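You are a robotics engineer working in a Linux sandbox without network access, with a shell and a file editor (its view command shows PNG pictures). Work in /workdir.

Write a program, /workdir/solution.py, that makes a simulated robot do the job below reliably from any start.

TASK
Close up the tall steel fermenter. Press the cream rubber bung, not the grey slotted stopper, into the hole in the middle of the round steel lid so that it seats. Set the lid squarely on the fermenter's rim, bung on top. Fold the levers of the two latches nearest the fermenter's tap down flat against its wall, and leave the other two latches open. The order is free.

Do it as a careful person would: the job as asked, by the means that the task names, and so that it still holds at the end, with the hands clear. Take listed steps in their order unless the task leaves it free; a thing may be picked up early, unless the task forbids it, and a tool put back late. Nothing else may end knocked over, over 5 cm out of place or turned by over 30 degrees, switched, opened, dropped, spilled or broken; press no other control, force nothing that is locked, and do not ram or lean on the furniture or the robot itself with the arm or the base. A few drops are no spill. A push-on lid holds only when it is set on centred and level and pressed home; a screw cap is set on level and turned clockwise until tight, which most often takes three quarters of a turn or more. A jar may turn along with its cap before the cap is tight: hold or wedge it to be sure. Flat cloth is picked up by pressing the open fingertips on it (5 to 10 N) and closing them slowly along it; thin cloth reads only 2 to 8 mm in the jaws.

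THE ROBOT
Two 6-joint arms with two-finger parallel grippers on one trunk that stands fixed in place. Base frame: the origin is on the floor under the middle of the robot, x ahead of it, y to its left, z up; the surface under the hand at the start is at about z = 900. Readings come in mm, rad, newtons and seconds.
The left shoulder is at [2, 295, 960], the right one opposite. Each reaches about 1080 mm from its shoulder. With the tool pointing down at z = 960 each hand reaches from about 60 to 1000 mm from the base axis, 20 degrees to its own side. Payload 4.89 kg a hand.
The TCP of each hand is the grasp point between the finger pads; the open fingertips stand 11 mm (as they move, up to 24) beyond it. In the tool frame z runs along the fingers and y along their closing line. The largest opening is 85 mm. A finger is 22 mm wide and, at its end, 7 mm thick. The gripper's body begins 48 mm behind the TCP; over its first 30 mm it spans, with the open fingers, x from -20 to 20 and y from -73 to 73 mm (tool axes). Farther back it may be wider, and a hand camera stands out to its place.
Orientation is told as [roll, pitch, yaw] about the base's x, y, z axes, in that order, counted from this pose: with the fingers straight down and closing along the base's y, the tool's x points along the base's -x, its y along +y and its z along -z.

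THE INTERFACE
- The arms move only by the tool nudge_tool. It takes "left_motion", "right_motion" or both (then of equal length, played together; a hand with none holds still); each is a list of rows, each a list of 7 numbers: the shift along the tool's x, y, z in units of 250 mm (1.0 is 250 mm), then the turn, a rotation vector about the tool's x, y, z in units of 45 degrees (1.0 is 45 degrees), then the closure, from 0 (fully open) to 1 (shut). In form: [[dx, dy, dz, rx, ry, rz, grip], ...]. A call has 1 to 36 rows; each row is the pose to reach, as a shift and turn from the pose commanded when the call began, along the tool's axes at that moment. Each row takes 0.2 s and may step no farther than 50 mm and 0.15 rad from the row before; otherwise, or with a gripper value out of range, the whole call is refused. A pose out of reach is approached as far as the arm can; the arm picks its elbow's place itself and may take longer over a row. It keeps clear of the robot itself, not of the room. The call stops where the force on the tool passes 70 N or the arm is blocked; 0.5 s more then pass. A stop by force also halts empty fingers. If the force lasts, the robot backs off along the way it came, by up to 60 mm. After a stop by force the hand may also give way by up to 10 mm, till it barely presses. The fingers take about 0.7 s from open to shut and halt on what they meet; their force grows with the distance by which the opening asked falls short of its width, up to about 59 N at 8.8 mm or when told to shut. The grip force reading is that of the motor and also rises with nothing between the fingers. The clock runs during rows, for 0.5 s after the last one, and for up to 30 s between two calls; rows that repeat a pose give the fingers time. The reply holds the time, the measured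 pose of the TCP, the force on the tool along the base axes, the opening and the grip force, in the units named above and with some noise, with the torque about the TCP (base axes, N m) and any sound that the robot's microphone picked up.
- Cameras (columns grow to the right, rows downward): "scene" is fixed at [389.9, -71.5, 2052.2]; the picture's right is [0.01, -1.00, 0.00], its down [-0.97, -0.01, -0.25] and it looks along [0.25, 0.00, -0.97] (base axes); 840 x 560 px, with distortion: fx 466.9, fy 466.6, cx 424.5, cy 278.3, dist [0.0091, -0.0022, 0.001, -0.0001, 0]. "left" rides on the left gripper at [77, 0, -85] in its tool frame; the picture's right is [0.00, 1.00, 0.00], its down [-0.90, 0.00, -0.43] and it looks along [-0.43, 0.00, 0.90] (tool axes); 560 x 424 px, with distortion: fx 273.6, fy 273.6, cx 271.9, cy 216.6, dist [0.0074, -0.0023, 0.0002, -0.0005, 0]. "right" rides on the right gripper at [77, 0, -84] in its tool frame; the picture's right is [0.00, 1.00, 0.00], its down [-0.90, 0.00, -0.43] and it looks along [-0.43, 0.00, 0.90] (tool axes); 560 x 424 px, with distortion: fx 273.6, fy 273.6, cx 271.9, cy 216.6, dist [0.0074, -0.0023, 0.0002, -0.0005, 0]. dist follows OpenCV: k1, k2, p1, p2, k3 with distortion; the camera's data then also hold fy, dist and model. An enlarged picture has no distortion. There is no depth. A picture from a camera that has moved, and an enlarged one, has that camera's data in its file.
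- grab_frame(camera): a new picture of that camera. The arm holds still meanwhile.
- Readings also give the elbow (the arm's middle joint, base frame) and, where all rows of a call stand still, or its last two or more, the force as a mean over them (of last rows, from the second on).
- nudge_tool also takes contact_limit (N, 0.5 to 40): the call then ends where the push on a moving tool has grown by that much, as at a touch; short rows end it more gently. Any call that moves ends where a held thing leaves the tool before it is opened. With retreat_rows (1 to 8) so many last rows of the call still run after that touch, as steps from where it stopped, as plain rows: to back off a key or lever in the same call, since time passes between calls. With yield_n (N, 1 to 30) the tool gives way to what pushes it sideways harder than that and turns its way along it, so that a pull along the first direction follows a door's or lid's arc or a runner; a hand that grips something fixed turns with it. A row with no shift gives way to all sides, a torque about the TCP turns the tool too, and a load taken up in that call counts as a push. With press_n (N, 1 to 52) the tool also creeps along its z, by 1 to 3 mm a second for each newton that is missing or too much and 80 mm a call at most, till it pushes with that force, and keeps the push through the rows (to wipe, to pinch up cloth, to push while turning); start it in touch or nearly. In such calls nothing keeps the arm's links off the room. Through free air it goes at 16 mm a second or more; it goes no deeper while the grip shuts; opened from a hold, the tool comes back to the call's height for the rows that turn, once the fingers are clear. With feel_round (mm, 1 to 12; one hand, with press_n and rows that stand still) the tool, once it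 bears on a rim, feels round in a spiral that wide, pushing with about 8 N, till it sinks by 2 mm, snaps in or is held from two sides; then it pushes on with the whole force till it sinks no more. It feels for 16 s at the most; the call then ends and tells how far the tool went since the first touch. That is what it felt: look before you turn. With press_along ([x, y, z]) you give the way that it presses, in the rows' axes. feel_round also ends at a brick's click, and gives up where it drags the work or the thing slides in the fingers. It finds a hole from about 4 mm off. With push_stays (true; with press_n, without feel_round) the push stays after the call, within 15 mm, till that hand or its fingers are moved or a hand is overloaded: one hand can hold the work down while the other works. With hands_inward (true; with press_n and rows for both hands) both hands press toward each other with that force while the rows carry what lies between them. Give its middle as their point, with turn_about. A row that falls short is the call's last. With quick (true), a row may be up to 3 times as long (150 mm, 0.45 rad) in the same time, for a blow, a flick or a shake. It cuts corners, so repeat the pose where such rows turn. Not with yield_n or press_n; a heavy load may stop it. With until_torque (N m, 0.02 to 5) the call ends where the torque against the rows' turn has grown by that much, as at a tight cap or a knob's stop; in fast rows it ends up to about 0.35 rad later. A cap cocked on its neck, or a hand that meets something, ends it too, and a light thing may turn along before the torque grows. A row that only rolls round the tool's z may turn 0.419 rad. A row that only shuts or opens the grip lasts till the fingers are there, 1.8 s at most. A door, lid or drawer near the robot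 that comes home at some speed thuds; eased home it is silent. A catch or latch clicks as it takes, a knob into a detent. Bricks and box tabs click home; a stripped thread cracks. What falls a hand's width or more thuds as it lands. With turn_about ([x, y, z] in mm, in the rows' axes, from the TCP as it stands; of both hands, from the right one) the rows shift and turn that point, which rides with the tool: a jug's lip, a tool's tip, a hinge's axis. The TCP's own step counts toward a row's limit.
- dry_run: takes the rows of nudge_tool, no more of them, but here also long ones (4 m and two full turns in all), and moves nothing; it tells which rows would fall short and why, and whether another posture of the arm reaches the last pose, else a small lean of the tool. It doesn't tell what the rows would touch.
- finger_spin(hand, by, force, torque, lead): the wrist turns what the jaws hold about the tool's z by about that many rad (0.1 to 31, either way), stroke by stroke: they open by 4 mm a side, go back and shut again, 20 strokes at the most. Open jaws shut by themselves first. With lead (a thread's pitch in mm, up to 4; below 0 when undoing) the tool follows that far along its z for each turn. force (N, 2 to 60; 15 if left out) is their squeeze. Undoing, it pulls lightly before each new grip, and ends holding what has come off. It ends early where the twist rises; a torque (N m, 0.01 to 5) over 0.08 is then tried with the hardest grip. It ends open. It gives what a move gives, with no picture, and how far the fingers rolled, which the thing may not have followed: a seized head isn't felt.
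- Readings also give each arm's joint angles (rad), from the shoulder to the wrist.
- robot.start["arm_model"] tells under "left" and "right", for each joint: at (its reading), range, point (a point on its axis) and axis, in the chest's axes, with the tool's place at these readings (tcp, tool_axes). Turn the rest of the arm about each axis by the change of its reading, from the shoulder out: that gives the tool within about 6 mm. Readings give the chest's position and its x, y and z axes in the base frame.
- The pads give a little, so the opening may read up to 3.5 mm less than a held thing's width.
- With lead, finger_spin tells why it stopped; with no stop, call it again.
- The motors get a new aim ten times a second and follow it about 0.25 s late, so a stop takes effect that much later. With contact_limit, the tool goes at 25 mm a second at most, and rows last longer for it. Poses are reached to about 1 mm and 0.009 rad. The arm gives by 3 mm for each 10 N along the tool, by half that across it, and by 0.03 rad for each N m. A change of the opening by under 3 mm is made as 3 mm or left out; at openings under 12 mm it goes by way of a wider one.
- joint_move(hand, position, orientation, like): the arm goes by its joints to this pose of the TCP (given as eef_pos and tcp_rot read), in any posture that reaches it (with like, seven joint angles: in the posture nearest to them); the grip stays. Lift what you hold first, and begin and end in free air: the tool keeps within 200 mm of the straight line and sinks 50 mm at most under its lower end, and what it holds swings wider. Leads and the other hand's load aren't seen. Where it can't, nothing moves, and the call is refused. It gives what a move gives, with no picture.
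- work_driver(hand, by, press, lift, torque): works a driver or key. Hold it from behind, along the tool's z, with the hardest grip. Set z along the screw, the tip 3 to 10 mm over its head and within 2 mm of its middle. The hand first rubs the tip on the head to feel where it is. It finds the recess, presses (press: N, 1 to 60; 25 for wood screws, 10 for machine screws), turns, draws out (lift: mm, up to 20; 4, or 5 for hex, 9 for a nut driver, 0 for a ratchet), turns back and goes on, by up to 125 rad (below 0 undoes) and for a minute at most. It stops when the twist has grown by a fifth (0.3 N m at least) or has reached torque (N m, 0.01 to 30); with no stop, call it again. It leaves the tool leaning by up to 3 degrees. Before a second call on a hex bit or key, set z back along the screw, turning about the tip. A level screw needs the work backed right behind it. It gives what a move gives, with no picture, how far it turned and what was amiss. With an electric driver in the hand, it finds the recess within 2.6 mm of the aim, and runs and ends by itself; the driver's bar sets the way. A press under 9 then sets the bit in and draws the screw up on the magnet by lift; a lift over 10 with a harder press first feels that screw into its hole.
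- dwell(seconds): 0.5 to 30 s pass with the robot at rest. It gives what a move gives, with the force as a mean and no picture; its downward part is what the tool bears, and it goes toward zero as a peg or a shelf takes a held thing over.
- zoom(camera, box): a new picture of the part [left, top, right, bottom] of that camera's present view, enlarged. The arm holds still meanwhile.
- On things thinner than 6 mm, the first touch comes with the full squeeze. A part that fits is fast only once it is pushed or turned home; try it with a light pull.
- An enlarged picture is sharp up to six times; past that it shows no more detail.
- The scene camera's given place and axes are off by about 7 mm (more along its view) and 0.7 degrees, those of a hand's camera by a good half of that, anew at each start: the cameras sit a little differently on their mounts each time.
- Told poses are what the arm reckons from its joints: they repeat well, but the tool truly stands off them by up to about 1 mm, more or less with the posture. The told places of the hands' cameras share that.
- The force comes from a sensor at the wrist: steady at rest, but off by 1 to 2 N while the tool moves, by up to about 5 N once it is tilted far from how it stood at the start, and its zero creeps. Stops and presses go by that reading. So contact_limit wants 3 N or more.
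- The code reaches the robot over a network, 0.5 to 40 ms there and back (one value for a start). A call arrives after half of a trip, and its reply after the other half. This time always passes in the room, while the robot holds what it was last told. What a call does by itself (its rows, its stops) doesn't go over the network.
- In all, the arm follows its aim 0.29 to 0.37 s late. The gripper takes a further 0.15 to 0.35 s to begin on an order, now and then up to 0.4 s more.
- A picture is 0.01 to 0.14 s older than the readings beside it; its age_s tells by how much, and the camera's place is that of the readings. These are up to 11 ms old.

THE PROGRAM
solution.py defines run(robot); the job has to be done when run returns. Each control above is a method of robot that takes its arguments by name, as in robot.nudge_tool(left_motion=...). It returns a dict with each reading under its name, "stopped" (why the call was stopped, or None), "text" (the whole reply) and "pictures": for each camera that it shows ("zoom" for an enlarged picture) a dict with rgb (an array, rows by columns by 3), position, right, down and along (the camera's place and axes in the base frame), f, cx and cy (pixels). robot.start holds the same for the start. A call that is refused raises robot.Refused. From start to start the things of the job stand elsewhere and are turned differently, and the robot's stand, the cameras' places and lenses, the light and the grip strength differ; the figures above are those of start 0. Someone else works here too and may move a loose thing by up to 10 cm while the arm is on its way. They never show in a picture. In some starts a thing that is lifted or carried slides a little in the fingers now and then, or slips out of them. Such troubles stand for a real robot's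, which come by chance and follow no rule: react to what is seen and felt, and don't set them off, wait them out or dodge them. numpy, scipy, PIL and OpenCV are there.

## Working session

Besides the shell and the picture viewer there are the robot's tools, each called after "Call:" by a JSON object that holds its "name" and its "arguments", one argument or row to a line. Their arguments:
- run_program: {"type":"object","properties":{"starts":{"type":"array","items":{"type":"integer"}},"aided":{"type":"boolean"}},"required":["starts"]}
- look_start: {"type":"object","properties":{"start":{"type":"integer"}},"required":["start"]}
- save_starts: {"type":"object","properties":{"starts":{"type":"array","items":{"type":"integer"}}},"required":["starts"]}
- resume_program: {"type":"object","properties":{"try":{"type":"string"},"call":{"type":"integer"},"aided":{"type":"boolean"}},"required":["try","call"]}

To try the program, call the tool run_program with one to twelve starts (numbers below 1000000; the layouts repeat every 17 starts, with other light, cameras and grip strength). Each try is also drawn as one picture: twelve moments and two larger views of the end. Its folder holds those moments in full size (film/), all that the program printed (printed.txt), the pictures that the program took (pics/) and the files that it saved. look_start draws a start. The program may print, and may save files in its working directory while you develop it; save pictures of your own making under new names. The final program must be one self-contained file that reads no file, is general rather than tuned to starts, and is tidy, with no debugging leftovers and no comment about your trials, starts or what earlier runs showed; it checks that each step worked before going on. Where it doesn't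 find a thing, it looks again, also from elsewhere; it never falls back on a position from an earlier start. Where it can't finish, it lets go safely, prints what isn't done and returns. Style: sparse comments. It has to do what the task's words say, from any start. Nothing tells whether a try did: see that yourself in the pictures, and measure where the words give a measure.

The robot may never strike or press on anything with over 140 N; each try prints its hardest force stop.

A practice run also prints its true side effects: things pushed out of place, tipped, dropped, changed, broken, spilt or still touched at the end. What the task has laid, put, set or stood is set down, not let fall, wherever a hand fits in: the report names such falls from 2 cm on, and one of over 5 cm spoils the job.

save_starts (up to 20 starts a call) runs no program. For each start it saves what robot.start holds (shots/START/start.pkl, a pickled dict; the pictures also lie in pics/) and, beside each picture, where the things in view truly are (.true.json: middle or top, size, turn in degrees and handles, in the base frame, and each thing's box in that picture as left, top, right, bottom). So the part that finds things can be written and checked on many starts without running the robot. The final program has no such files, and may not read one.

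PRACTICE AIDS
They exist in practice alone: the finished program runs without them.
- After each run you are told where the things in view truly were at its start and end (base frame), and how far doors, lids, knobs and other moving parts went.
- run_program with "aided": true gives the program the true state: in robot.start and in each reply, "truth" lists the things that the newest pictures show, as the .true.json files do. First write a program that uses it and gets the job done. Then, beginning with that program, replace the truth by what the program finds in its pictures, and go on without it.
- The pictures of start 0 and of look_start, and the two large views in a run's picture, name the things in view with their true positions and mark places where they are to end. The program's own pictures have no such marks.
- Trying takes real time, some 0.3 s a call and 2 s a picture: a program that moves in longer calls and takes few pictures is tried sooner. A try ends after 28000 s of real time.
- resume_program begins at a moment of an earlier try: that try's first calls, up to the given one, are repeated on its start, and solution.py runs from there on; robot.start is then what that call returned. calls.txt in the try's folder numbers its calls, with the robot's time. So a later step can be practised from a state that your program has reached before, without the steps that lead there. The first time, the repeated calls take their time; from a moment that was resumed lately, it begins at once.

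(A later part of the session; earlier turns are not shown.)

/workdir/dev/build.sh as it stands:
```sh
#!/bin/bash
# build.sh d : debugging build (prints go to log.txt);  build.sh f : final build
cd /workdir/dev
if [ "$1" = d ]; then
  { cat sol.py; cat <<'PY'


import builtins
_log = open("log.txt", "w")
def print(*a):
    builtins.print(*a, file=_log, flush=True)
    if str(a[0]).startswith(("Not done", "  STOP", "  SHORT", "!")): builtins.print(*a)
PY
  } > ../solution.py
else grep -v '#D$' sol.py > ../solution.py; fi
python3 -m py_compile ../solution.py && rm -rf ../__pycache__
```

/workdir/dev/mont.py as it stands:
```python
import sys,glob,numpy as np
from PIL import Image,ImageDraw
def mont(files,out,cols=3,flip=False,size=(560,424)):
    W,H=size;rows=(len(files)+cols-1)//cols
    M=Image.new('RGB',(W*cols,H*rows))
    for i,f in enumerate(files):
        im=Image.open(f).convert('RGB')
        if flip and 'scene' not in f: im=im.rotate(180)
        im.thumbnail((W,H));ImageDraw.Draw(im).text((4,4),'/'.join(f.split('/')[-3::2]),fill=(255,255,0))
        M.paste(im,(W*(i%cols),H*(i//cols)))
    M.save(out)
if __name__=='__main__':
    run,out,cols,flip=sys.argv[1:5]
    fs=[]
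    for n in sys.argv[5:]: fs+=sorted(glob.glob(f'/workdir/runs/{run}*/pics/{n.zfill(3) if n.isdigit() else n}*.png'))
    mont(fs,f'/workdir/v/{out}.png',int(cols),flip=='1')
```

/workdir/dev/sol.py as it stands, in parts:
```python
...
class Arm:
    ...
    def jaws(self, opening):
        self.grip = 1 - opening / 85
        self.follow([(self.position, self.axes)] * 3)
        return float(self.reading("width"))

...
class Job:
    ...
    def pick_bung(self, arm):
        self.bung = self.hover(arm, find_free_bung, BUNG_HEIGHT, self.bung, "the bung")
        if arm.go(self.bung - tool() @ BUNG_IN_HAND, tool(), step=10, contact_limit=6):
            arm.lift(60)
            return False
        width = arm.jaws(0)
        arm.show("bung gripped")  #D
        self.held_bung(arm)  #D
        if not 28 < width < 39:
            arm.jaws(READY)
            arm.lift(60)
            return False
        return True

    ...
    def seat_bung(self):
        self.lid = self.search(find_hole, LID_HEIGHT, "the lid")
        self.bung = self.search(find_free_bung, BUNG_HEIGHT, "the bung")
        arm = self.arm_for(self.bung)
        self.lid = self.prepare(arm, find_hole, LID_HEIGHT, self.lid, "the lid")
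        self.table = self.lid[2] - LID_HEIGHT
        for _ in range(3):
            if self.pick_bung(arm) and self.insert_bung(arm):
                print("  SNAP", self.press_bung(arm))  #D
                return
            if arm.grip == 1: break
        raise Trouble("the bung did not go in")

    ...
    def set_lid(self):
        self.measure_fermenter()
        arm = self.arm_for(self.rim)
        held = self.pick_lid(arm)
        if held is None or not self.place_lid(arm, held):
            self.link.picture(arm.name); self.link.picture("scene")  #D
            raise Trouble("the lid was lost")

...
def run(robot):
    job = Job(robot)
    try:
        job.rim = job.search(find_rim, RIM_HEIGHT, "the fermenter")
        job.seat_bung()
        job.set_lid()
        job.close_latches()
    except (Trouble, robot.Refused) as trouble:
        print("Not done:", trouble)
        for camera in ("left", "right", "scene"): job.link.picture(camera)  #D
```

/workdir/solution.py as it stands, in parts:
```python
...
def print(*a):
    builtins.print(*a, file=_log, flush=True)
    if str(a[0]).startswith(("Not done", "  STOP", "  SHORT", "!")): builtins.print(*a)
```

```bash
cd /workdir; for s in 5 10; do echo == $s; grep -v -E '^     (hole|cream|rim) ' runs/012_start$s/log.txt | cut -c1-200 | tail -22; done; for s in 2 3 7 8 11 12; do echo == $s; grep -E 'MOUNT|held|inserted|snap|press 4|LID|LEVERS|RIM|lifted|FOLD' runs/012_start$s/log.txt | cut -c1-150 | sed -E 's/t=.*(F \[[^]]*\]).*/\1/'; done
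```

```text
== 5
     bung 600 ((0.779 [540.6 220.9 925. ] 0.97)) (0.61)
      TRUE 9.8 drilled bung [550.0, 230.0, 912.0] 0 [900.0, 925.0]
  MOUNT left 6 [ 0.8 -0.4 -4.1] [ 0.1  0.2 -0.2] mark [504.9  36.1 929.7] res 1.3
     bung 130 ((0.957 [549.7 228.4 923.7] 1)) (0.243)
     bung 4 ((0.933 [550.3 228.9 923.7] 1)) ()
     bung 130 ((0.939 [550.  228.8 923.7] 1)) (0.3)
     bung 4 ((0.921 [550.3 229.1 923.7] 1.01)) ()
  bung gripped t=35.8 left [550.4 229.1 936. ] [-0.1  0.3 -0.2] F [-0.1  0.2  3. ] T [-1.  5.  0.] w 32.7 g 47.3
      TRUE 35.8 drilled bung [550.0, 229.0, 913.0] 0 [900.0, 925.0]
     bung 15 ((0.737 [550.9 227.6 924. ] 1)) (0.316)
     bung 4 ((0.628 [551.2 228.4 924. ] 1)) ()
  held [-0.9 -0.7 12. ]
  STOP 37.5 stopped in row 5 (left hand): the held thing left the tool; the commanded pose is now the measured one
  bung lifted t=37.5 left [550.3 229.2 977.8] [ 0.2 -0.3 -0.2] F [ 0.3 -0.1 -0.7] T [ 1.  4. -2.] w 23.1 g 1.0
      TRUE 37.5 drilled bung [479.0, 227.0, 915.0] 178 [902.0, 928.0]
     bung 15 ((0.12 [552.7 217.1 965.8] 0.97)) (0.116)
  held None
      TRUE 40.7 drilled bung [479.0, 227.0, 913.0] 180 [900.0, 925.0]
     bung 15 ((0.326 [551.7  25.3 967. ] 1.03)) (0.304)
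  held None
  bung carried t=40.7 left [549.5  36.2 979. ] [ 0.1  0.1 -0.1] F [0.4 0.8 0.1] T [-11.   7.   1.] w 0.0 g 35.8
Not done: the bung did not go in
== 10
  MOUNT left 6 [-2.8  2.   5.3] [-0.   0.4  0.2] mark [462.9 -49.5 928.8] res 0.82
     bung 130 ((0.934 [497.5 229.3 922.8] 1)) (0.228)
     bung 4 ((0.896 [498.  229.7 922.8] 1)) ()
     bung 130 ((0.893 [498.5 229.6 922.8] 1)) (0.22)
     bung 4 ((0.877 [498.9 229.9 922.8] 1.01)) ()
  bung gripped t=35.1 left [498.7 230.2 935.6] [0.3 0.  0.1] F [-0.2 -0.6  1.5] T [ 8. -4.  1.] w 32.4 g 56.7
      TRUE 35.1 drilled bung [500.0, 230.0, 913.0] 0 [900.0, 925.0]
     bung 15 ((0.635 [498.8 229.1 923.6] 0.97)) (0.251)
     bung 4 ((0.563 [498.7 230.1 923.6] 1)) ()
  held [ 0.  -0.1 12. ]
  bung lifted t=36.9 left [498.8 230.1 977.8] [-0.1  0.2  0.1] F [-0.1 -0.1 -0.2] T [ 0. -1. -2.] w 32.4 g 56.7
      TRUE 36.9 drilled bung [500.0, 230.0, 955.0] 0 [942.0, 967.0]
     bung 15 ((0.581 [499.  229.3 965.8] 0.97)) (0.23)
     bung 4 ((0.53 [499.2 230.8 965.8] 0.96)) ()
  held [-0.5  0.7 12. ]
  STOP 40.8 stopped in row 16 (left hand): the held thing left the tool; the commanded pose is now the measured one
      TRUE 40.8 drilled bung [571.0, -56.0, 922.0] 176 [908.0, 936.0]
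      TRUE 40.8 drilled bung [571.0, -56.0, 922.0] 176 [908.0, 937.0]
     bung 15 ((0.279 [510.6 -58.9 966.2] 0.97)) (0.256)
  held None
  bung carried t=40.8 left [506.9 -49.3 978.2] [-0.3 -0.1  0.1] F [-0.4  0.2  0.4] T [-3. -7.  0.] w 0.0 g 30.4
Not done: the bung did not go in
== 2
  MOUNT left 6 [ 2.5  2.8 -5.3] [-0.3  0.   0.1] mark [ 507.7 -136.9  929.4] res 0.7
  held [-0.4 -0.9 12. ]
  bung lifted F [ 0.1 -0.2 -0.9]
  held [-0.7 -0.1 12. ]
  held [-0.3 -0.5 12. ]
  inserted [ 507.2 -136.2  953.9] F [0.4 0.1 0.8]
   63.1 heard: snap
  press 40 F [-5.1  5.8 40.8]
  RIM [ 921.2  -41.7 1215.4] 0.88 1.015 [ 914.4  -44.2 1227.8] levers 0.58 tap 199.0 0.36 0.2 [235. 145. 325.  55.]
  MOUNT right 6 [ 2.2 -1.   5.8] [ 0.2  0.2 -0.1] mark [ 506.6 -136.2  942.6] res 0.72
  lid lifted 4.4 F [ 0.1 -0.2 -2.2]
  LID 42.0 [ 5.4 20.9  0. ] 0.72 1.01
  LID 9.4 [ 0.7 -0.5  0. ] 0.71 1.01
  LID 9.7 [-0.   0.3  0. ] 0.71 1.01
  LID -6.0 [ 0.  -0.3  0. ] 0.73 1.01
  LID -6.0 [ 0.  -0.4  0. ] 0.79 1.01
  FOLD 235.0 [(24, 0.8, 0.8), (10, 0.0, 0.3), (-10, 0.1, 0.6), (-30, 0.4, 0.7), (-48, 0.1, -0.1), (-58, 0.2, 0.3), (-63, 0.4, 0.3)]
  FOLD 145.0 [(24, 1.0, 0.9), (10, -0.1, 0.2), (-10, -0.2, 0.0), (-30, 0.1, 0.2), (-48, -0.2, 0.0), (-58, -0.0, 0.0), (-63, -0.5, -0.1)]
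  LEVERS [23.6  6.7 37.5 47. ]
== 3
  MOUNT left 6 [1.1 4.3 2.1] [ 0.1 -0.1 -0. ] mark [ 465.5 -148.6  929.3] res 1.07
  held [-0.7 -0.6 12. ]
  bung lifted F [-0.2 -0.2 -0.3]
  held [-1.2 -0.7 12. ]
  held [-0.7 -0.4 12. ]
  inserted [ 464.7 -148.4  953.8] F [-0.1 -0.5  1.4]
  held [-0.7 -0.9 12. ]
  inserted [ 464.5 -148.   953.8] F [ 0.  -0.3  1.2]
  held [-0.8 -0.7 12. ]
  inserted [ 464.5 -148.1  953.8] F [ 0.1 -0.2  1.1]
   79.5 heard: snap
  RIM [ 876.7   -5.3 1215.3] 0.85 1.015 [ 870.6   -6.4 1227.9] levers 0.54 tap 199.25 0.45 0.18 [235.8 145.8 325.8  55.8]
  MOUNT right 6 [-0.8 -2.8 -8.1] [0.2 0.1 0.3] mark [ 463.9 -148.5  942.5] res 1.01
  lid lifted 4.5 F [ 1.8  0.  -5.2]
  LID 42.3 [10.  9.  0.] 0.78 1.01
  LID 9.9 [ 0.2 -0.6  0. ] 0.75 1.01
  LID 9.4 [-0.2  0.5  0. ] 0.74 1.01
  LID -6.0 [ 0.1 -0.4  0. ] 0.73 1.01
  LID -6.0 [ 0.2 -0.4  0. ] 0.81 1.01
  FOLD 235.75 [(24, -0.6, -0.5), (10, -0.8, -0.7), (-10, -0.3, 0.1), (-30, 0.4, -0.5), (-48, -0.3, 0.4), (-58, -0.4, 0.0), (-63, -0.8, -0.5)]
  FOLD 145.75 [(24, 0.1, 0.3), (10, -0.0, -0.2), (-10, -0.2, -0.1), (-30, 0.1, -0.1), (-48, -0.0, -0.5), (-58, 0.2, -0.2), (-63, -0.1, -0.1)]
  LEVERS [21.4  9.9 35.1 47.8]
== 7
  MOUNT left 6 [-2.   2.8 -5.6] [-0.3 -0.1  0.2] mark [ 447.6 -115.1  929.5] res 0.75
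  held [ 0.1 -0.7 12. ]
  bung lifted F [ 0.1 -0.8 -1.1]
  held [-0.4 -1.2 12. ]
  held [ 0.3 -0.7 12. ]
  inserted [ 447.8 -114.4  954. ] F [-0.1 -0.3  0.9]
   60.3 heard: snap
  RIM [ 863.5  -64.9 1215.5] 0.86 0.995 [ 866.   -64.7 1211.3] levers 0.6 tap 200.75 0.4 0.18 [236. 146. 326.  56.]
  MOUNT right 6 [-3.6 -0.  -2.5] [-0.4 -0.2  0.1] mark [ 447.2 -114.3  942.5] res 0.91
  lid lifted 4.4 F [ 3.4  0.7 -3.7]
  LID 40.0 [-2.4 -2.8  0. ] 0.76 1.01
  LID 9.9 [-0.5  0.2  0. ] 0.74 1.01
  LID 10.4 [ 0.2 -0.5  0. ] 0.73 1.01
  LID -6.0 [-0.3  0.5  0. ] 0.72 1.01
  LID -6.0 [-0.1  0.6  0. ] 0.82 1.01
  FOLD 236.0 [(24, 1.2, 0.8), (10, -0.4, 0.0), (-10, -0.2, 0.4), (-30, -0.1, 0.5), (-48, -0.4, 0.3), (-58, 0.1, 0.6), (-63, -0.3, 0.2)]
  FOLD 146.0 [(24, 0.5, -0.1), (10, 0.0, 0.6), (-10, 0.0, 0.7), (-30, 0.5, 0.2), (-48, 0.3, 0.5), (-58, 0.6, 1.3), (-63, 0.1, 0.5)]
  LEVERS [23.1 17.5 37.4 37. ]
== 8
  MOUNT left 6 [-1.4  3.2  5.6] [-0.1  0.1  0.1] mark [ 457.4 -169.5  929.1] res 0.8
  held [ 0.  -0.3 12. ]
  bung lifted F [-0.3  0.  -0.2]
  held [-0.3 -0.2 12. ]
  held [-0.1  0.  12. ]
  inserted [ 457.  -169.7  953.6] F [-0.7  0.5  1.5]
   61.6 heard: snap
  RIM [ 872.8  -72.  1215.1] 0.87 1.0 [ 872.8  -72.  1215.1] levers 0.62 tap 199.75 0.4 0.14 [235.8 145.8 325.8  55.8]
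  MOUNT right 6 [ 2.7 -4.6 -8.3] [-0.2 -0.2  0.3] mark [ 456.3 -169.   942.4] res 1.15
  lid lifted 4.1 F [-0.4 -0.1 -3.9]
  LID 40.4 [  7.2 -11.4   0. ] 0.79 1.015
  LID 10.3 [0.1 0.4 0. ] 0.7 1.01
  LID 9.9 [ 0.8 -0.3  0. ] 0.71 1.015
  LID -6.0 [-0.  -0.7  0. ] 0.72 1.01
  LID -6.0 [-0.4 -0.2  0. ] 0.8 1.01
  FOLD 235.75 [(24, -0.2, 0.1), (10, 0.2, 0.3), (-10, -0.3, 0.3), (-30, 0.6, -0.2), (-48, 0.4, 0.0), (-58, 0.9, 0.0), (-63, -0.0, -0.3)]
  FOLD 145.75 [(24, 0.7, 0.4), (10, -0.4, -0.4), (-10, 0.1, 0.3), (-30, 0.1, 0.8), (-48, 0.6, 0.2), (-58, 0.5, 0.4), (-63, -0.0, -0.2)]
  LEVERS [10.4 14.7 52.7 57.2]
== 11
  MOUNT left 6 [-1.  -3.6 -3.1] [ 0.1 -0.2  0.2] mark [ 458.5 -103.8  928.9] res 0.9
  held [-0.6 -0.1 12. ]
  bung lifted F [ 0.3  0.  -0.6]
  held [-1.   0.6 12. ]
  held [-0.3 -0.2 12. ]
  inserted [ 458.1 -103.6  953.4] F [0.3 0.4 0.8]
   60.1 heard: snap
  RIM [ 884.1  -69.  1214.9] 0.89 0.995 [ 886.6  -68.9 1210.6] levers 0.63 tap 199.5 0.34 0.17 [235. 145. 325.  55.]
  MOUNT right 6 [-3.4 -2.3 -0.7] [-0.4 -0.3 -0. ] mark [ 459.1 -103.7  942.8] res 0.84
  lid lifted 3.9 F [ 3.2  2.7 -5.5]
  LID 40.8 [15.9 -7.4  0. ] 0.79 1.015
  LID 9.8 [0.9 0.  0. ] 0.74 1.015
  LID 10.2 [-0. -0.  0.] 0.74 1.015
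  LID -6.0 [0.4 1.  0. ] 0.73 1.01
  LID -6.0 [0.4 1.1 0. ] 0.81 1.01
  FOLD 235.0 [(24, 0.2, 1.2), (10, 0.3, 0.9), (-10, -0.2, 1.3), (-30, -0.0, 0.4), (-48, -0.3, 1.4), (-58, 0.3, 0.5), (-63, 0.5, 0.2)]
  FOLD 145.0 [(24, 0.3, -0.5), (10, 0.1, 0.0), (-10, 0.2, -0.3), (-30, 0.3, -0.6), (-48, 0.3, -0.3), (-58, 0.3, -0.4), (-63, 0.5, -0.4)]
  LEVERS [28.3 15.1 44.1 45.3]
== 12
  MOUNT left 6 [ 0.8 -2.6 -1.1] [-0.   0.2 -0. ] mark [499.  -88.1 928.8] res 0.65
  held [ 0.6 -0.  12. ]
  bung lifted F [ 0.   0.1 -0.8]
  held [ 0.1 -0.4 12. ]
  held [ 0.3 -0.2 12. ]
  inserted [499.3 -87.9 953.3] F [ 0.  -0.1  1.4]
   62.7 heard: snap
  RIM [ 905.2  -10.5 1214.8] 0.84 1.0 [ 905.2  -10.5 1214.8] levers 0.58 tap 198.5 0.22 0.19 [235.8 145.8 325.8  55.8]
  MOUNT right 6 [ 5.  -1.  -6.7] [ 0.1 -0.2  0.6] mark [499.5 -87.6 942.4] res 1.31
  lid lifted 4.4 F [ 1.4 -0.3 -6.4]
  LID 42.4 [-11.8   2.8   0. ] 0.71 1.015
  LID 10.6 [-1.1 -1.   0. ] 0.7 1.015
  LID 10.2 [ 0.9 -0.5  0. ] 0.74 1.015
  LID -6.0 [0.  0.4 0. ] 0.7 1.015
  LID -6.0 [0.5 0.7 0. ] 0.78 1.015
  FOLD 235.75 [(24, -0.2, 0.0), (10, -0.1, -0.1), (-10, 0.2, -0.7), (-30, -0.4, -0.4), (-48, 0.2, 0.3), (-58, 0.1, -0.4), (-63, 1.0, -0.8)]
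  FOLD 145.75 [(24, -0.5, -0.1), (10, 0.8, 0.5), (-10, -0.1, 0.4), (-30, 0.1, 0.4), (-48, 0.4, 0.4), (-58, 0.2, -0.2), (-63, 0.1, 0.3)]
  LEVERS [25.8 14.3 36.2 22.4]
```

```bash
cd /workdir/dev; python3 - <<'EOF'
from mont import *
fs=[]
for s in (5,10):
    f=sorted(glob.glob(f'/workdir/runs/012_start{s}/pics/*.png'));print([x.split('/')[-1] for x in f[-8:]])
    fs+=[x for x in f[-6:] if 'right' not in x][-3:]
mont(fs,'/workdir/v/a.png',3,True)
EOF
```

```text
['040_zoom.png', '042_left.png', '044_left.png', '045_zoom.png', '047_left.png', '048_left.png', '049_right.png', '050_scene.png']
['042_left.png', '043_zoom.png', '046_left.png', '047_zoom.png', '048_left.png', '049_left.png', '050_right.png', '051_scene.png']
```

View /workdir/v/a.png

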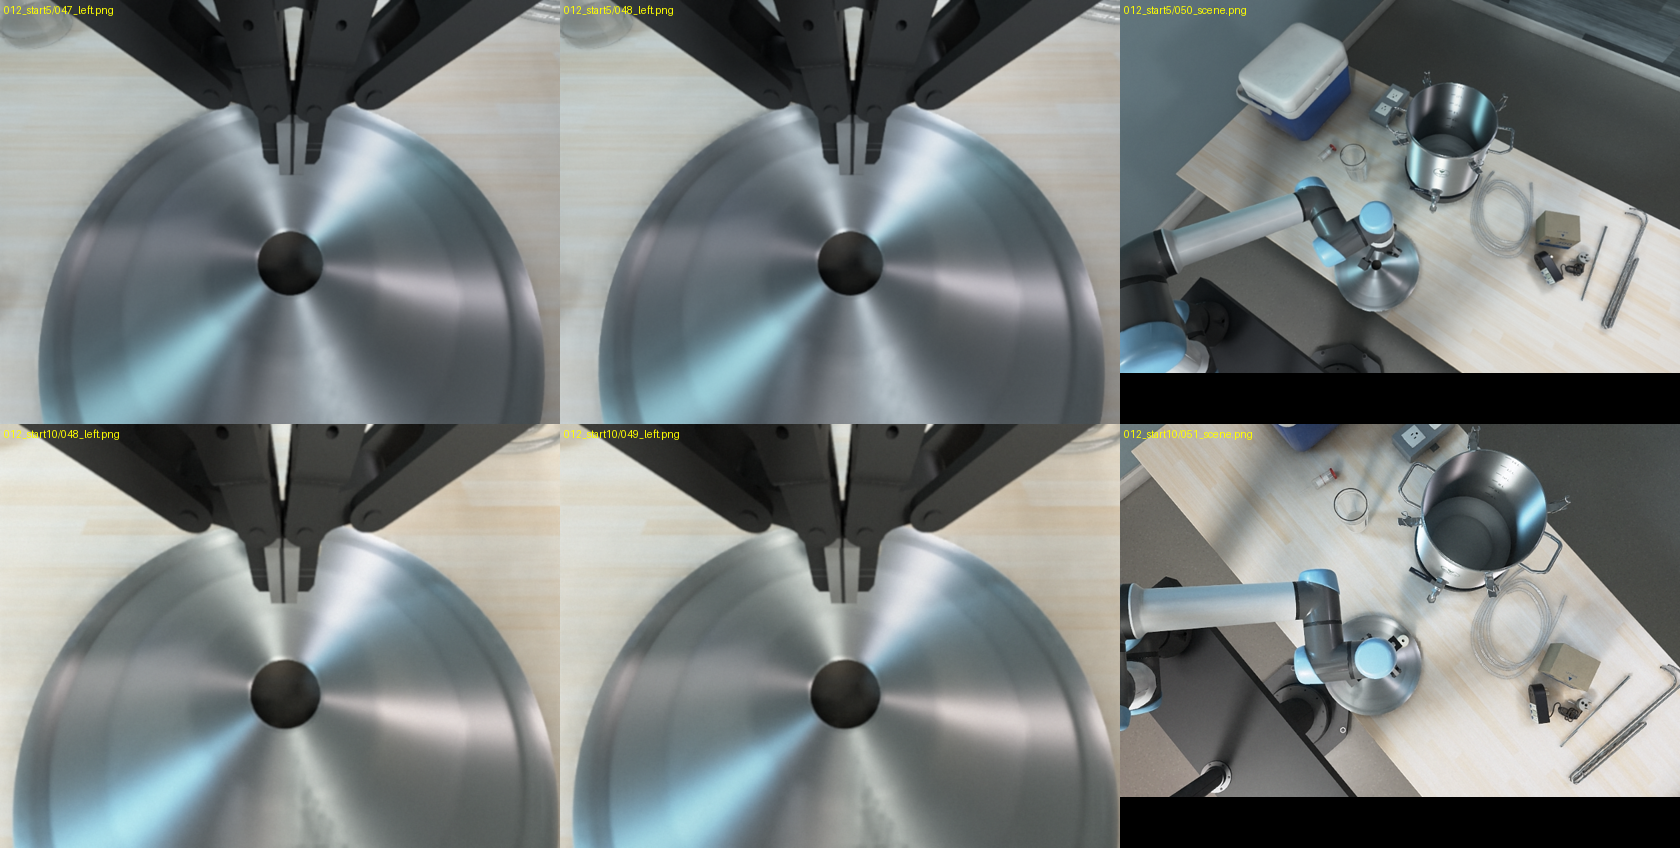

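```bash
cd /workdir/dev; cp sol.py sol_v1.py; python3 - <<'EOF'
s=open('sol.py').read()
s=s.replace("        width = arm.jaws(0)\n","        width = arm.jaws(32)\n")
s=s.replace("            if arm.grip == 1: break\n","            break\n")
s=s.replace("        job.set_lid()\n","        return\n        job.set_lid()\n")
open('sol.py','w').write(s)
EOF
./build.sh d; cp sol_v1.py sol.py; grep -E 'inserted|above hole|held' ../runs/012_start3/log.txt; cat ../runs/012_start5/calls.txt | tail -16
```

```text
  held [-0.7 -0.6 12. ]
  held [-1.2 -0.7 12. ]
  held [-0.7 -0.4 12. ]
  above hole t=47.0 left [ 465.3 -148.6  971.2] [-0.1  0.   0.1] F [ 0.  -0.4  0.2] T [5. 1. 0.] w 35.7 g 45.8
  inserted [ 464.7 -148.4  953.8] t=48.5 left [ 464.2 -149.   965.9] [-0.1  0.   0.1] F [-0.1 -0.5  1.4] T [ 7. -3.  1.] w 35.7 g 45.8
  held [-0.7 -0.9 12. ]
  above hole t=55.2 left [ 464.9 -148.5  970.7] [0.3 0.  0.1] F [0.  0.1 0.5] T [-2.  1. -2.] w 35.7 g 46.0
  inserted [ 464.5 -148.   953.8] t=56.7 left [ 464.  -148.7  965.9] [0.3 0.  0.1] F [ 0.  -0.3  1.2] T [ 2. -3.  0.] w 35.7 g 45.6
  held [-0.8 -0.7 12. ]
  above hole t=63.4 left [ 464.5 -148.3  971.3] [ 0.2 -0.2  0.1] F [0.1 0.1 0.3] T [-2.  2.  0.] w 35.7 g 45.7
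  inserted [ 464.5 -148.1  953.8] t=65.8 left [ 464.8 -147.8  955. ] [-0.4  0.2  0.1] F [ 0.1 -0.2  1.1] T [3. 1. 0.] w 35.7 g 45.2
28 29.7 s nudge_tool
29 29.8 s grab_frame
30 30.1 s zoom
31 33.3 s nudge_tool
32 35.8 s nudge_tool
33 35.8 s grab_frame
34 36.0 s zoom
35 37.5 s nudge_tool
36 37.5 s grab_frame
37 40.7 s nudge_tool
38 40.7 s grab_frame
39 41.0 s zoom
40 41.0 s grab_frame
41 41.2 s grab_frame
42 41.2 s grab_frame
43 41.3 s grab_frame
```

Call:
{"name": "run_program", "arguments": {
  "starts": [5,10,3],
  "aided": true
}}

```text
start 5: the program ran to its end; ended at 41 s after 44 calls; force stops 0; side effects: none; picture: runs/013_start5/film.png
truly, at the start (base frame, mm): fermenter lid middle [505.0, 37.0, 915.0], turned 87.0 degrees; fermenter rim top [917.0, 37.0, 1217.0], turned -90.0 degrees; front right lid latch middle [829.0, -91.0, 1188.0], turned to 100.0 degrees (shut 0.0, open 100.0); front left lid latch middle [789.0, 125.0, 1188.0], turned to 100.0 degrees (shut 0.0, open 100.0)
truly, at the end (base frame, mm): fermenter lid middle [505.0, 37.0, 915.0], turned 87.0 degrees; fermenter rim top [917.0, 37.0, 1217.0], turned -90.0 degrees; front right lid latch middle [829.0, -91.0, 1188.0], turned to 100.0 degrees (shut 0.0, open 100.0); front left lid latch middle [789.0, 125.0, 1188.0], turned to 100.0 degrees (shut 0.0, open 100.0); drilled bung middle [559.0, 39.0, 939.0], turned -85.0 degrees; fermenter valve lever middle [763.0, 31.0, 1019.0], turned to 0.0 degrees (shut 0.0, open 90.0); pint glass middle [740.0, 280.0, 975.0], turned -90.0 degrees; front left latch bail middle [781.0, 131.0, 1227.0], turned to -118.0 degrees (shut 0.0, open -118.0); fermenter middle [888.0, 27.0, 1058.0], turned -71.0 degrees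; front right latch bail middle [823.0, -99.0, 1227.0], turned to -118.0 degrees (shut 0.0, open -118.0); return hose middle [870.0, -221.0, 905.0]; feed hose middle [883.0, -227.0, 913.0]; airlock middle [725.0, 432.0, 915.0], turned -99.0 degrees; airlock bell middle [744.0, 429.0, 913.0], turned -99.0 degrees
truly, parts that move: front right lid latch turns from 0 (shut) to 100 (open) degrees: 100 at the start, 100 to 100 on the way, 100 at the end; front left lid latch turns from 0 (shut) to 100 (open) degrees: 100 at the start, 100 to 100 on the way, 100 at the end; front left latch bail turns from 0 (shut) to -118 (open) degrees: -118 at the start, -118 to -118 on the way, -118 at the end; fermenter valve lever turns from 0 (shut) to 90 (open) degrees: 0 at the start, 0 to 0 on the way, 0 at the end; front right latch bail turns from 0 (shut) to -118 (open) degrees: -118 at the start, -118 to -118 on the way, -118 at the end
  STOP 40.0 stopped in row 12 (left hand): the held thing left the tool; the commanded pose is now the measured one
Not done: the bung did not go in

start 10: the program ran to its end; ended at 64 s after 58 calls; force stops 0; side effects: none; picture: runs/013_start10/film.png
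truly, at the start (base frame, mm): fermenter lid middle [465.0, -50.0, 915.0], turned 93.0 degrees; fermenter rim top [867.0, 37.0, 1217.0], turned -90.0 degrees; front right lid latch middle [779.0, -91.0, 1188.0], turned to 100.0 degrees (shut 0.0, open 100.0); front left lid latch middle [739.0, 125.0, 1188.0], turned to 100.0 degrees (shut 0.0, open 100.0); front left latch bail middle [731.0, 131.0, 1227.0], turned to -118.0 degrees (shut 0.0, open -118.0); front right latch bail middle [773.0, -99.0, 1227.0], turned to -118.0 degrees (shut 0.0, open -118.0)
truly, at the end (base frame, mm): fermenter lid middle [463.0, -50.0, 915.0], turned 93.0 degrees; fermenter rim top [867.0, 37.0, 1217.0], turned -90.0 degrees; front right lid latch middle [779.0, -91.0, 1188.0], turned to 100.0 degrees (shut 0.0, open 100.0); front left lid latch middle [739.0, 125.0, 1188.0], turned to 100.0 degrees (shut 0.0, open 100.0); drilled bung middle [463.0, -50.0, 930.0], turned -90.0 degrees; fermenter valve lever middle [713.0, 31.0, 1019.0], turned to 0.0 degrees (shut 0.0, open 90.0); front right latch bail middle [773.0, -99.0, 1227.0], turned to -118.0 degrees (shut 0.0, open -118.0); front left latch bail middle [731.0, 131.0, 1227.0], turned to -118.0 degrees (shut 0.0, open -118.0); pint glass middle [690.0, 280.0, 975.0], turned -90.0 degrees; return hose middle [820.0, -221.0, 905.0]; fermenter middle [838.0, 27.0, 1058.0], turned -71.0 degrees; feed hose middle [833.0, -227.0, 913.0]
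truly, parts that move: front right lid latch turns from 0 (shut) to 100 (open) degrees: 100 at the start, 100 to 100 on the way, 100 at the end; front left lid latch turns from 0 (shut) to 100 (open) degrees: 100 at the start, 100 to 100 on the way, 100 at the end; front left latch bail turns from 0 (shut) to -118 (open) degrees: -118 at the start, -118 to -118 on the way, -118 at the end; front right latch bail turns from 0 (shut) to -118 (open) degrees: -118 at the start, -118 to -118 on the way, -118 at the end; fermenter valve lever turns from 0 (shut) to 90 (open) degrees: 0 at the start, 0 to 0 on the way, 0 at the end

start 3: the program ran to its end; ended at 76 s after 76 calls; force stops 0; side effects: bung is still touched; picture: runs/013_start3/film.png
truly, at the start (base frame, mm): fermenter lid middle [465.0, -148.0, 915.0], turned 87.0 degrees; fermenter rim top [867.0, -13.0, 1217.0], turned -90.0 degrees; front right lid latch middle [779.0, -141.0, 1188.0], turned to 100.0 degrees (shut 0.0, open 100.0); front left lid latch middle [739.0, 75.0, 1188.0], turned to 100.0 degrees (shut 0.0, open 100.0); front left latch bail middle [731.0, 81.0, 1227.0], turned to -118.0 degrees (shut 0.0, open -118.0); front right latch bail middle [773.0, -149.0, 1227.0], turned to -118.0 degrees (shut 0.0, open -118.0)
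truly, at the end (base frame, mm): fermenter lid middle [465.0, -148.0, 915.0], turned 87.0 degrees; fermenter rim top [867.0, -13.0, 1217.0], turned -90.0 degrees; front right lid latch middle [779.0, -141.0, 1188.0], turned to 100.0 degrees (shut 0.0, open 100.0); front left lid latch middle [739.0, 75.0, 1188.0], turned to 100.0 degrees (shut 0.0, open 100.0); drilled bung middle [462.0, -148.0, 956.0], turned -90.0 degrees; fermenter valve lever middle [713.0, -19.0, 1019.0], turned to 0.0 degrees (shut 0.0, open 90.0); return hose middle [820.0, -271.0, 905.0]; feed hose middle [833.0, -277.0, 913.0]; front right latch bail middle [773.0, -149.0, 1227.0], turned to -118.0 degrees (shut 0.0, open -118.0); fermenter middle [838.0, -23.0, 1058.0], turned -71.0 degrees; temperature controller middle [743.0, -469.0, 926.0], turned -84.0 degrees; front left latch bail middle [731.0, 81.0, 1227.0], turned to -118.0 degrees (shut 0.0, open -118.0); pint glass middle [690.0, 230.0, 975.0], turned -90.0 degrees
truly, parts that move: front right lid latch turns from 0 (shut) to 100 (open) degrees: 100 at the start, 100 to 100 on the way, 100 at the end; front left lid latch turns from 0 (shut) to 100 (open) degrees: 100 at the start, 100 to 100 on the way, 100 at the end; front left latch bail turns from 0 (shut) to -118 (open) degrees: -118 at the start, -118 to -118 on the way, -118 at the end; front right latch bail turns from 0 (shut) to -118 (open) degrees: -118 at the start, -118 to -118 on the way, -118 at the end; fermenter valve lever turns from 0 (shut) to 90 (open) degrees: 0 at the start, 0 to 0 on the way, 0 at the end; controller down key slides from 0 (shut) to 1 (open) mm: -0 at the start, -0 to -0 on the way, -0 at the end
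Not done: the bung did not go in
```

```bash
cd /workdir; for s in 5 10 3; do echo == $s; grep -v -E '^     (hole|cream|rim|bung) ' runs/013_start$s/log.txt | cut -c1-200 | tail -n +4; done
```

```text
== 5
  MOUNT left 6 [ 0.9 -0.8 -4. ] [ 0.   0.2 -0.3] mark [504.7  36.3 929.6] res 0.76
  bung gripped t=34.8 left [549.5 228.9 935.1] [ 0.1 -0.1  0.2] F [0.6 0.3 0.5] T [-5.  9.  2.] w 34.6 g 7.1
      TRUE 34.8 drilled bung [550.0, 229.0, 913.0] 0 [900.0, 925.0]
  held [-2.1 -0.8 12. ]
  bung lifted t=36.6 left [550.3 229.3 978.6] [-0.2  0.3 -0.2] F [ 0.7  0.  -0.9] T [ 0. 11. -1.] w 34.6 g 6.8
      TRUE 36.6 drilled bung [551.0, 229.0, 956.0] 1 [943.0, 969.0]
  held [-2.3 -0.8 12. ]
  STOP 40.0 stopped in row 12 (left hand): the held thing left the tool; the commanded pose is now the measured one
      TRUE 40.0 drilled bung [559.0, 39.0, 939.0] 24 [920.0, 958.0]
  held None
  bung carried t=40.0 left [549.8  36.1 977.8] [ 0.3 -0.1 -0.2] F [ 0.5  0.5 -0.3] T [-7.  8.  0.] w 32.3 g 0.0
Not done: the bung did not go in
== 10
  MOUNT left 6 [-2.3  1.6  5.5] [-0.1  0.3  0.2] mark [462.9 -49.5 929.1] res 0.68
  bung gripped t=34.8 left [498.3 230.4 934.9] [-0.2  0.1  0. ] F [-0.3 -0.4  1.3] T [ 4. -6.  0.] w 34.7 g 6.6
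      TRUE 34.8 drilled bung [500.0, 230.0, 913.0] 1 [900.0, 925.0]
  held [-1.2  0.1 12. ]
  bung lifted t=37.2 left [497.5 229.8 977.7] [0.5 0.2 0. ] F [-0.3 -0.2 -0.3] T [ 3. -5.  0.] w 34.3 g 8.6
      TRUE 37.2 drilled bung [499.0, 230.0, 955.0] 0 [943.0, 968.0]
  held [-1.3  0.3 12. ]
      TRUE 41.2 drilled bung [510.0, -50.0, 957.0] 1 [944.0, 970.0]
      TRUE 41.2 drilled bung [511.0, -50.0, 957.0] 1 [944.0, 970.0]
  held [-1.6  0.5 12. ]
  bung carried t=41.2 left [508.7 -49.5 979. ] [ 0.  -0.1  0. ] F [ 0.  -0.1  0.1] T [1. 1. 0.] w 34.3 g 8.4
  above hole t=44.7 left [461.6 -49.9 971.7] [ 0.  -0.1  0. ] F [ 0.1 -0.3  0. ] T [4. 2. 1.] w 35.5 g 13.8
  inserted [461.3 -49.9 953.6] t=47.3 left [461.3 -50.  954.1] [-0.3  0.2  0. ] F [ 0.4 -0.9  1.3] T [15.  4.  0.] w 35.5 g 13.0
      TRUE 52.7 fermenter lid [463.0, -50.0, 915.0] 0 [900.0, 931.0]
      TRUE 52.7 drilled bung [463.0, -50.0, 932.0] 0 [919.0, 944.0]
  touch [461.8 -49.3 965.6] t=58.1 left [462.1 -49.6 967.9] [ 0.  -0.1  0.1] F [ 0.  -0.3  1.2] T [4. 1. 2.] w 0.0 g 47.3
   59.9 heard: snap
  press 35 t=59.9 left [462.2 -49.7 966.6] [-0.1 -0.2  0.1] F [-4.6  4.8 35.4] T [15. 27. -3.] w 0.0 g 47.0
  pressed t=62.1 left [462.3 -49.7 966.6] [-0.3  0.1 -0.1] F [-7.7  7.3 53. ] T [33. 22.  0.] w 0.0 g 46.5
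  SNAP True
== 3
  MOUNT left 6 [1.2 4.  1.9] [ 0.  -0.1 -0. ] mark [ 465.6 -148.5  928.9] res 1.01
  bung gripped t=37.4 left [501.4 178.9 935.2] [0.1 0.1 0. ] F [0.  0.  0.3] T [-1. -1.  0.] w 34.5 g 7.1
      TRUE 37.4 drilled bung [500.0, 179.0, 913.0] 1 [900.0, 926.0]
  held [-0.9 -0.6 12. ]
  bung lifted t=39.3 left [501.1 179.7 977.5] [ 0.1 -0.1  0. ] F [-0.1 -0.6 -0.1] T [ 8. -1. -1.] w 34.5 g 7.7
      TRUE 39.3 drilled bung [500.0, 179.0, 955.0] 1 [942.0, 968.0]
  held [-1.2 -0.7 12. ]
      TRUE 44.0 drilled bung [508.0, -149.0, 957.0] 1 [944.0, 970.0]
  held [-0.7 -0.5 12. ]
  bung carried t=44.0 left [ 509.4 -148.8  979. ] [-0.2 -0.3  0. ] F [-0.2  0.2  0. ] T [-3. -2. -1.] w 34.5 g 7.2
  above hole t=47.8 left [ 464.5 -149.   971.2] [-0.1 -0.2 -0.3] F [0.1 0.  0.2] T [0. 2. 0.] w 35.7 g 11.8
  inserted [ 464.6 -148.   953.5] t=49.3 left [ 464.1 -147.9  965.2] [-0.1 -0.2 -0.3] F [-0.1  0.   0.8] T [ 1. -5. -1.] w 35.7 g 11.8
      TRUE 52.3 drilled bung [509.0, -149.0, 956.0] 3 [942.0, 969.0]
  held [-0.4 -0.8 12. ]
  bung carried t=52.3 left [ 510.5 -148.5  978. ] [0.2 0.4 0.2] F [-0.7 -0.3 -0.1] T [ 4. -8. -1.] w 35.7 g 11.8
  above hole t=56.0 left [ 464.7 -148.   970.3] [-0.1 -0.2  0.2] F [ 0.2 -0.1  0.4] T [1. 4. 1.] w 35.7 g 11.8
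  inserted [ 464.8 -147.9  953.4] t=57.6 left [ 464.6 -147.7  964.9] [-0.1 -0.2  0.2] F [-0.2 -0.3  0.3] T [ 3. -4.  0.] w 35.7 g 11.6
      TRUE 60.6 drilled bung [508.0, -149.0, 956.0] 4 [942.0, 969.0]
      TRUE 60.6 drilled bung [508.0, -149.0, 956.0] 4 [942.0, 970.0]
  held [-0.4 -0.7 12. ]
  bung carried t=60.6 left [ 510.3 -148.4  977.8] [-0.1 -0.2  0.1] F [-0.7 -0.1 -0.1] T [  0. -10.  -1.] w 35.7 g 12.4
  above hole t=64.3 left [ 464.6 -147.9  970.5] [ 0.1  0.4 -0.2] F [ 0.1 -0.3  0.2] T [4. 3. 1.] w 35.7 g 12.4
  inserted [ 464.8 -147.9  953.5] t=65.9 left [ 465.  -148.4  964.5] [ 0.2  0.  -0.2] F [ 0.  -0.4  0.4] T [ -1. -11.   0.] w 35.7 g 12.1
      TRUE 68.9 drilled bung [508.0, -149.0, 956.0] 6 [941.0, 971.0]
  held [-0.  -0.1 12. ]
  bung carried t=68.9 left [ 510.7 -148.6  977.9] [-0.3 -0.1  0.3] F [-0.5 -0.2  0.1] T [ 1. -6.  0.] w 35.7 g 12.1
  above hole t=72.6 left [ 465.8 -148.   970.3] [-0.3 -0.1  0.3] F [0.1 0.1 0.1] T [-2.  3.  1.] w 35.7 g 11.4
  inserted [ 465.1 -148.3  953.5] t=74.3 left [ 465.  -148.2  964.6] [-0.3 -0.2  0.3] F [ 0.3 -0.2  0.7] T [ 3. -6.  0.] w 35.7 g 11.5
Not done: the bung did not go in
      TRUE 75.6 drilled bung [462.0, -148.0, 956.0] 8 [941.0, 971.0]
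```

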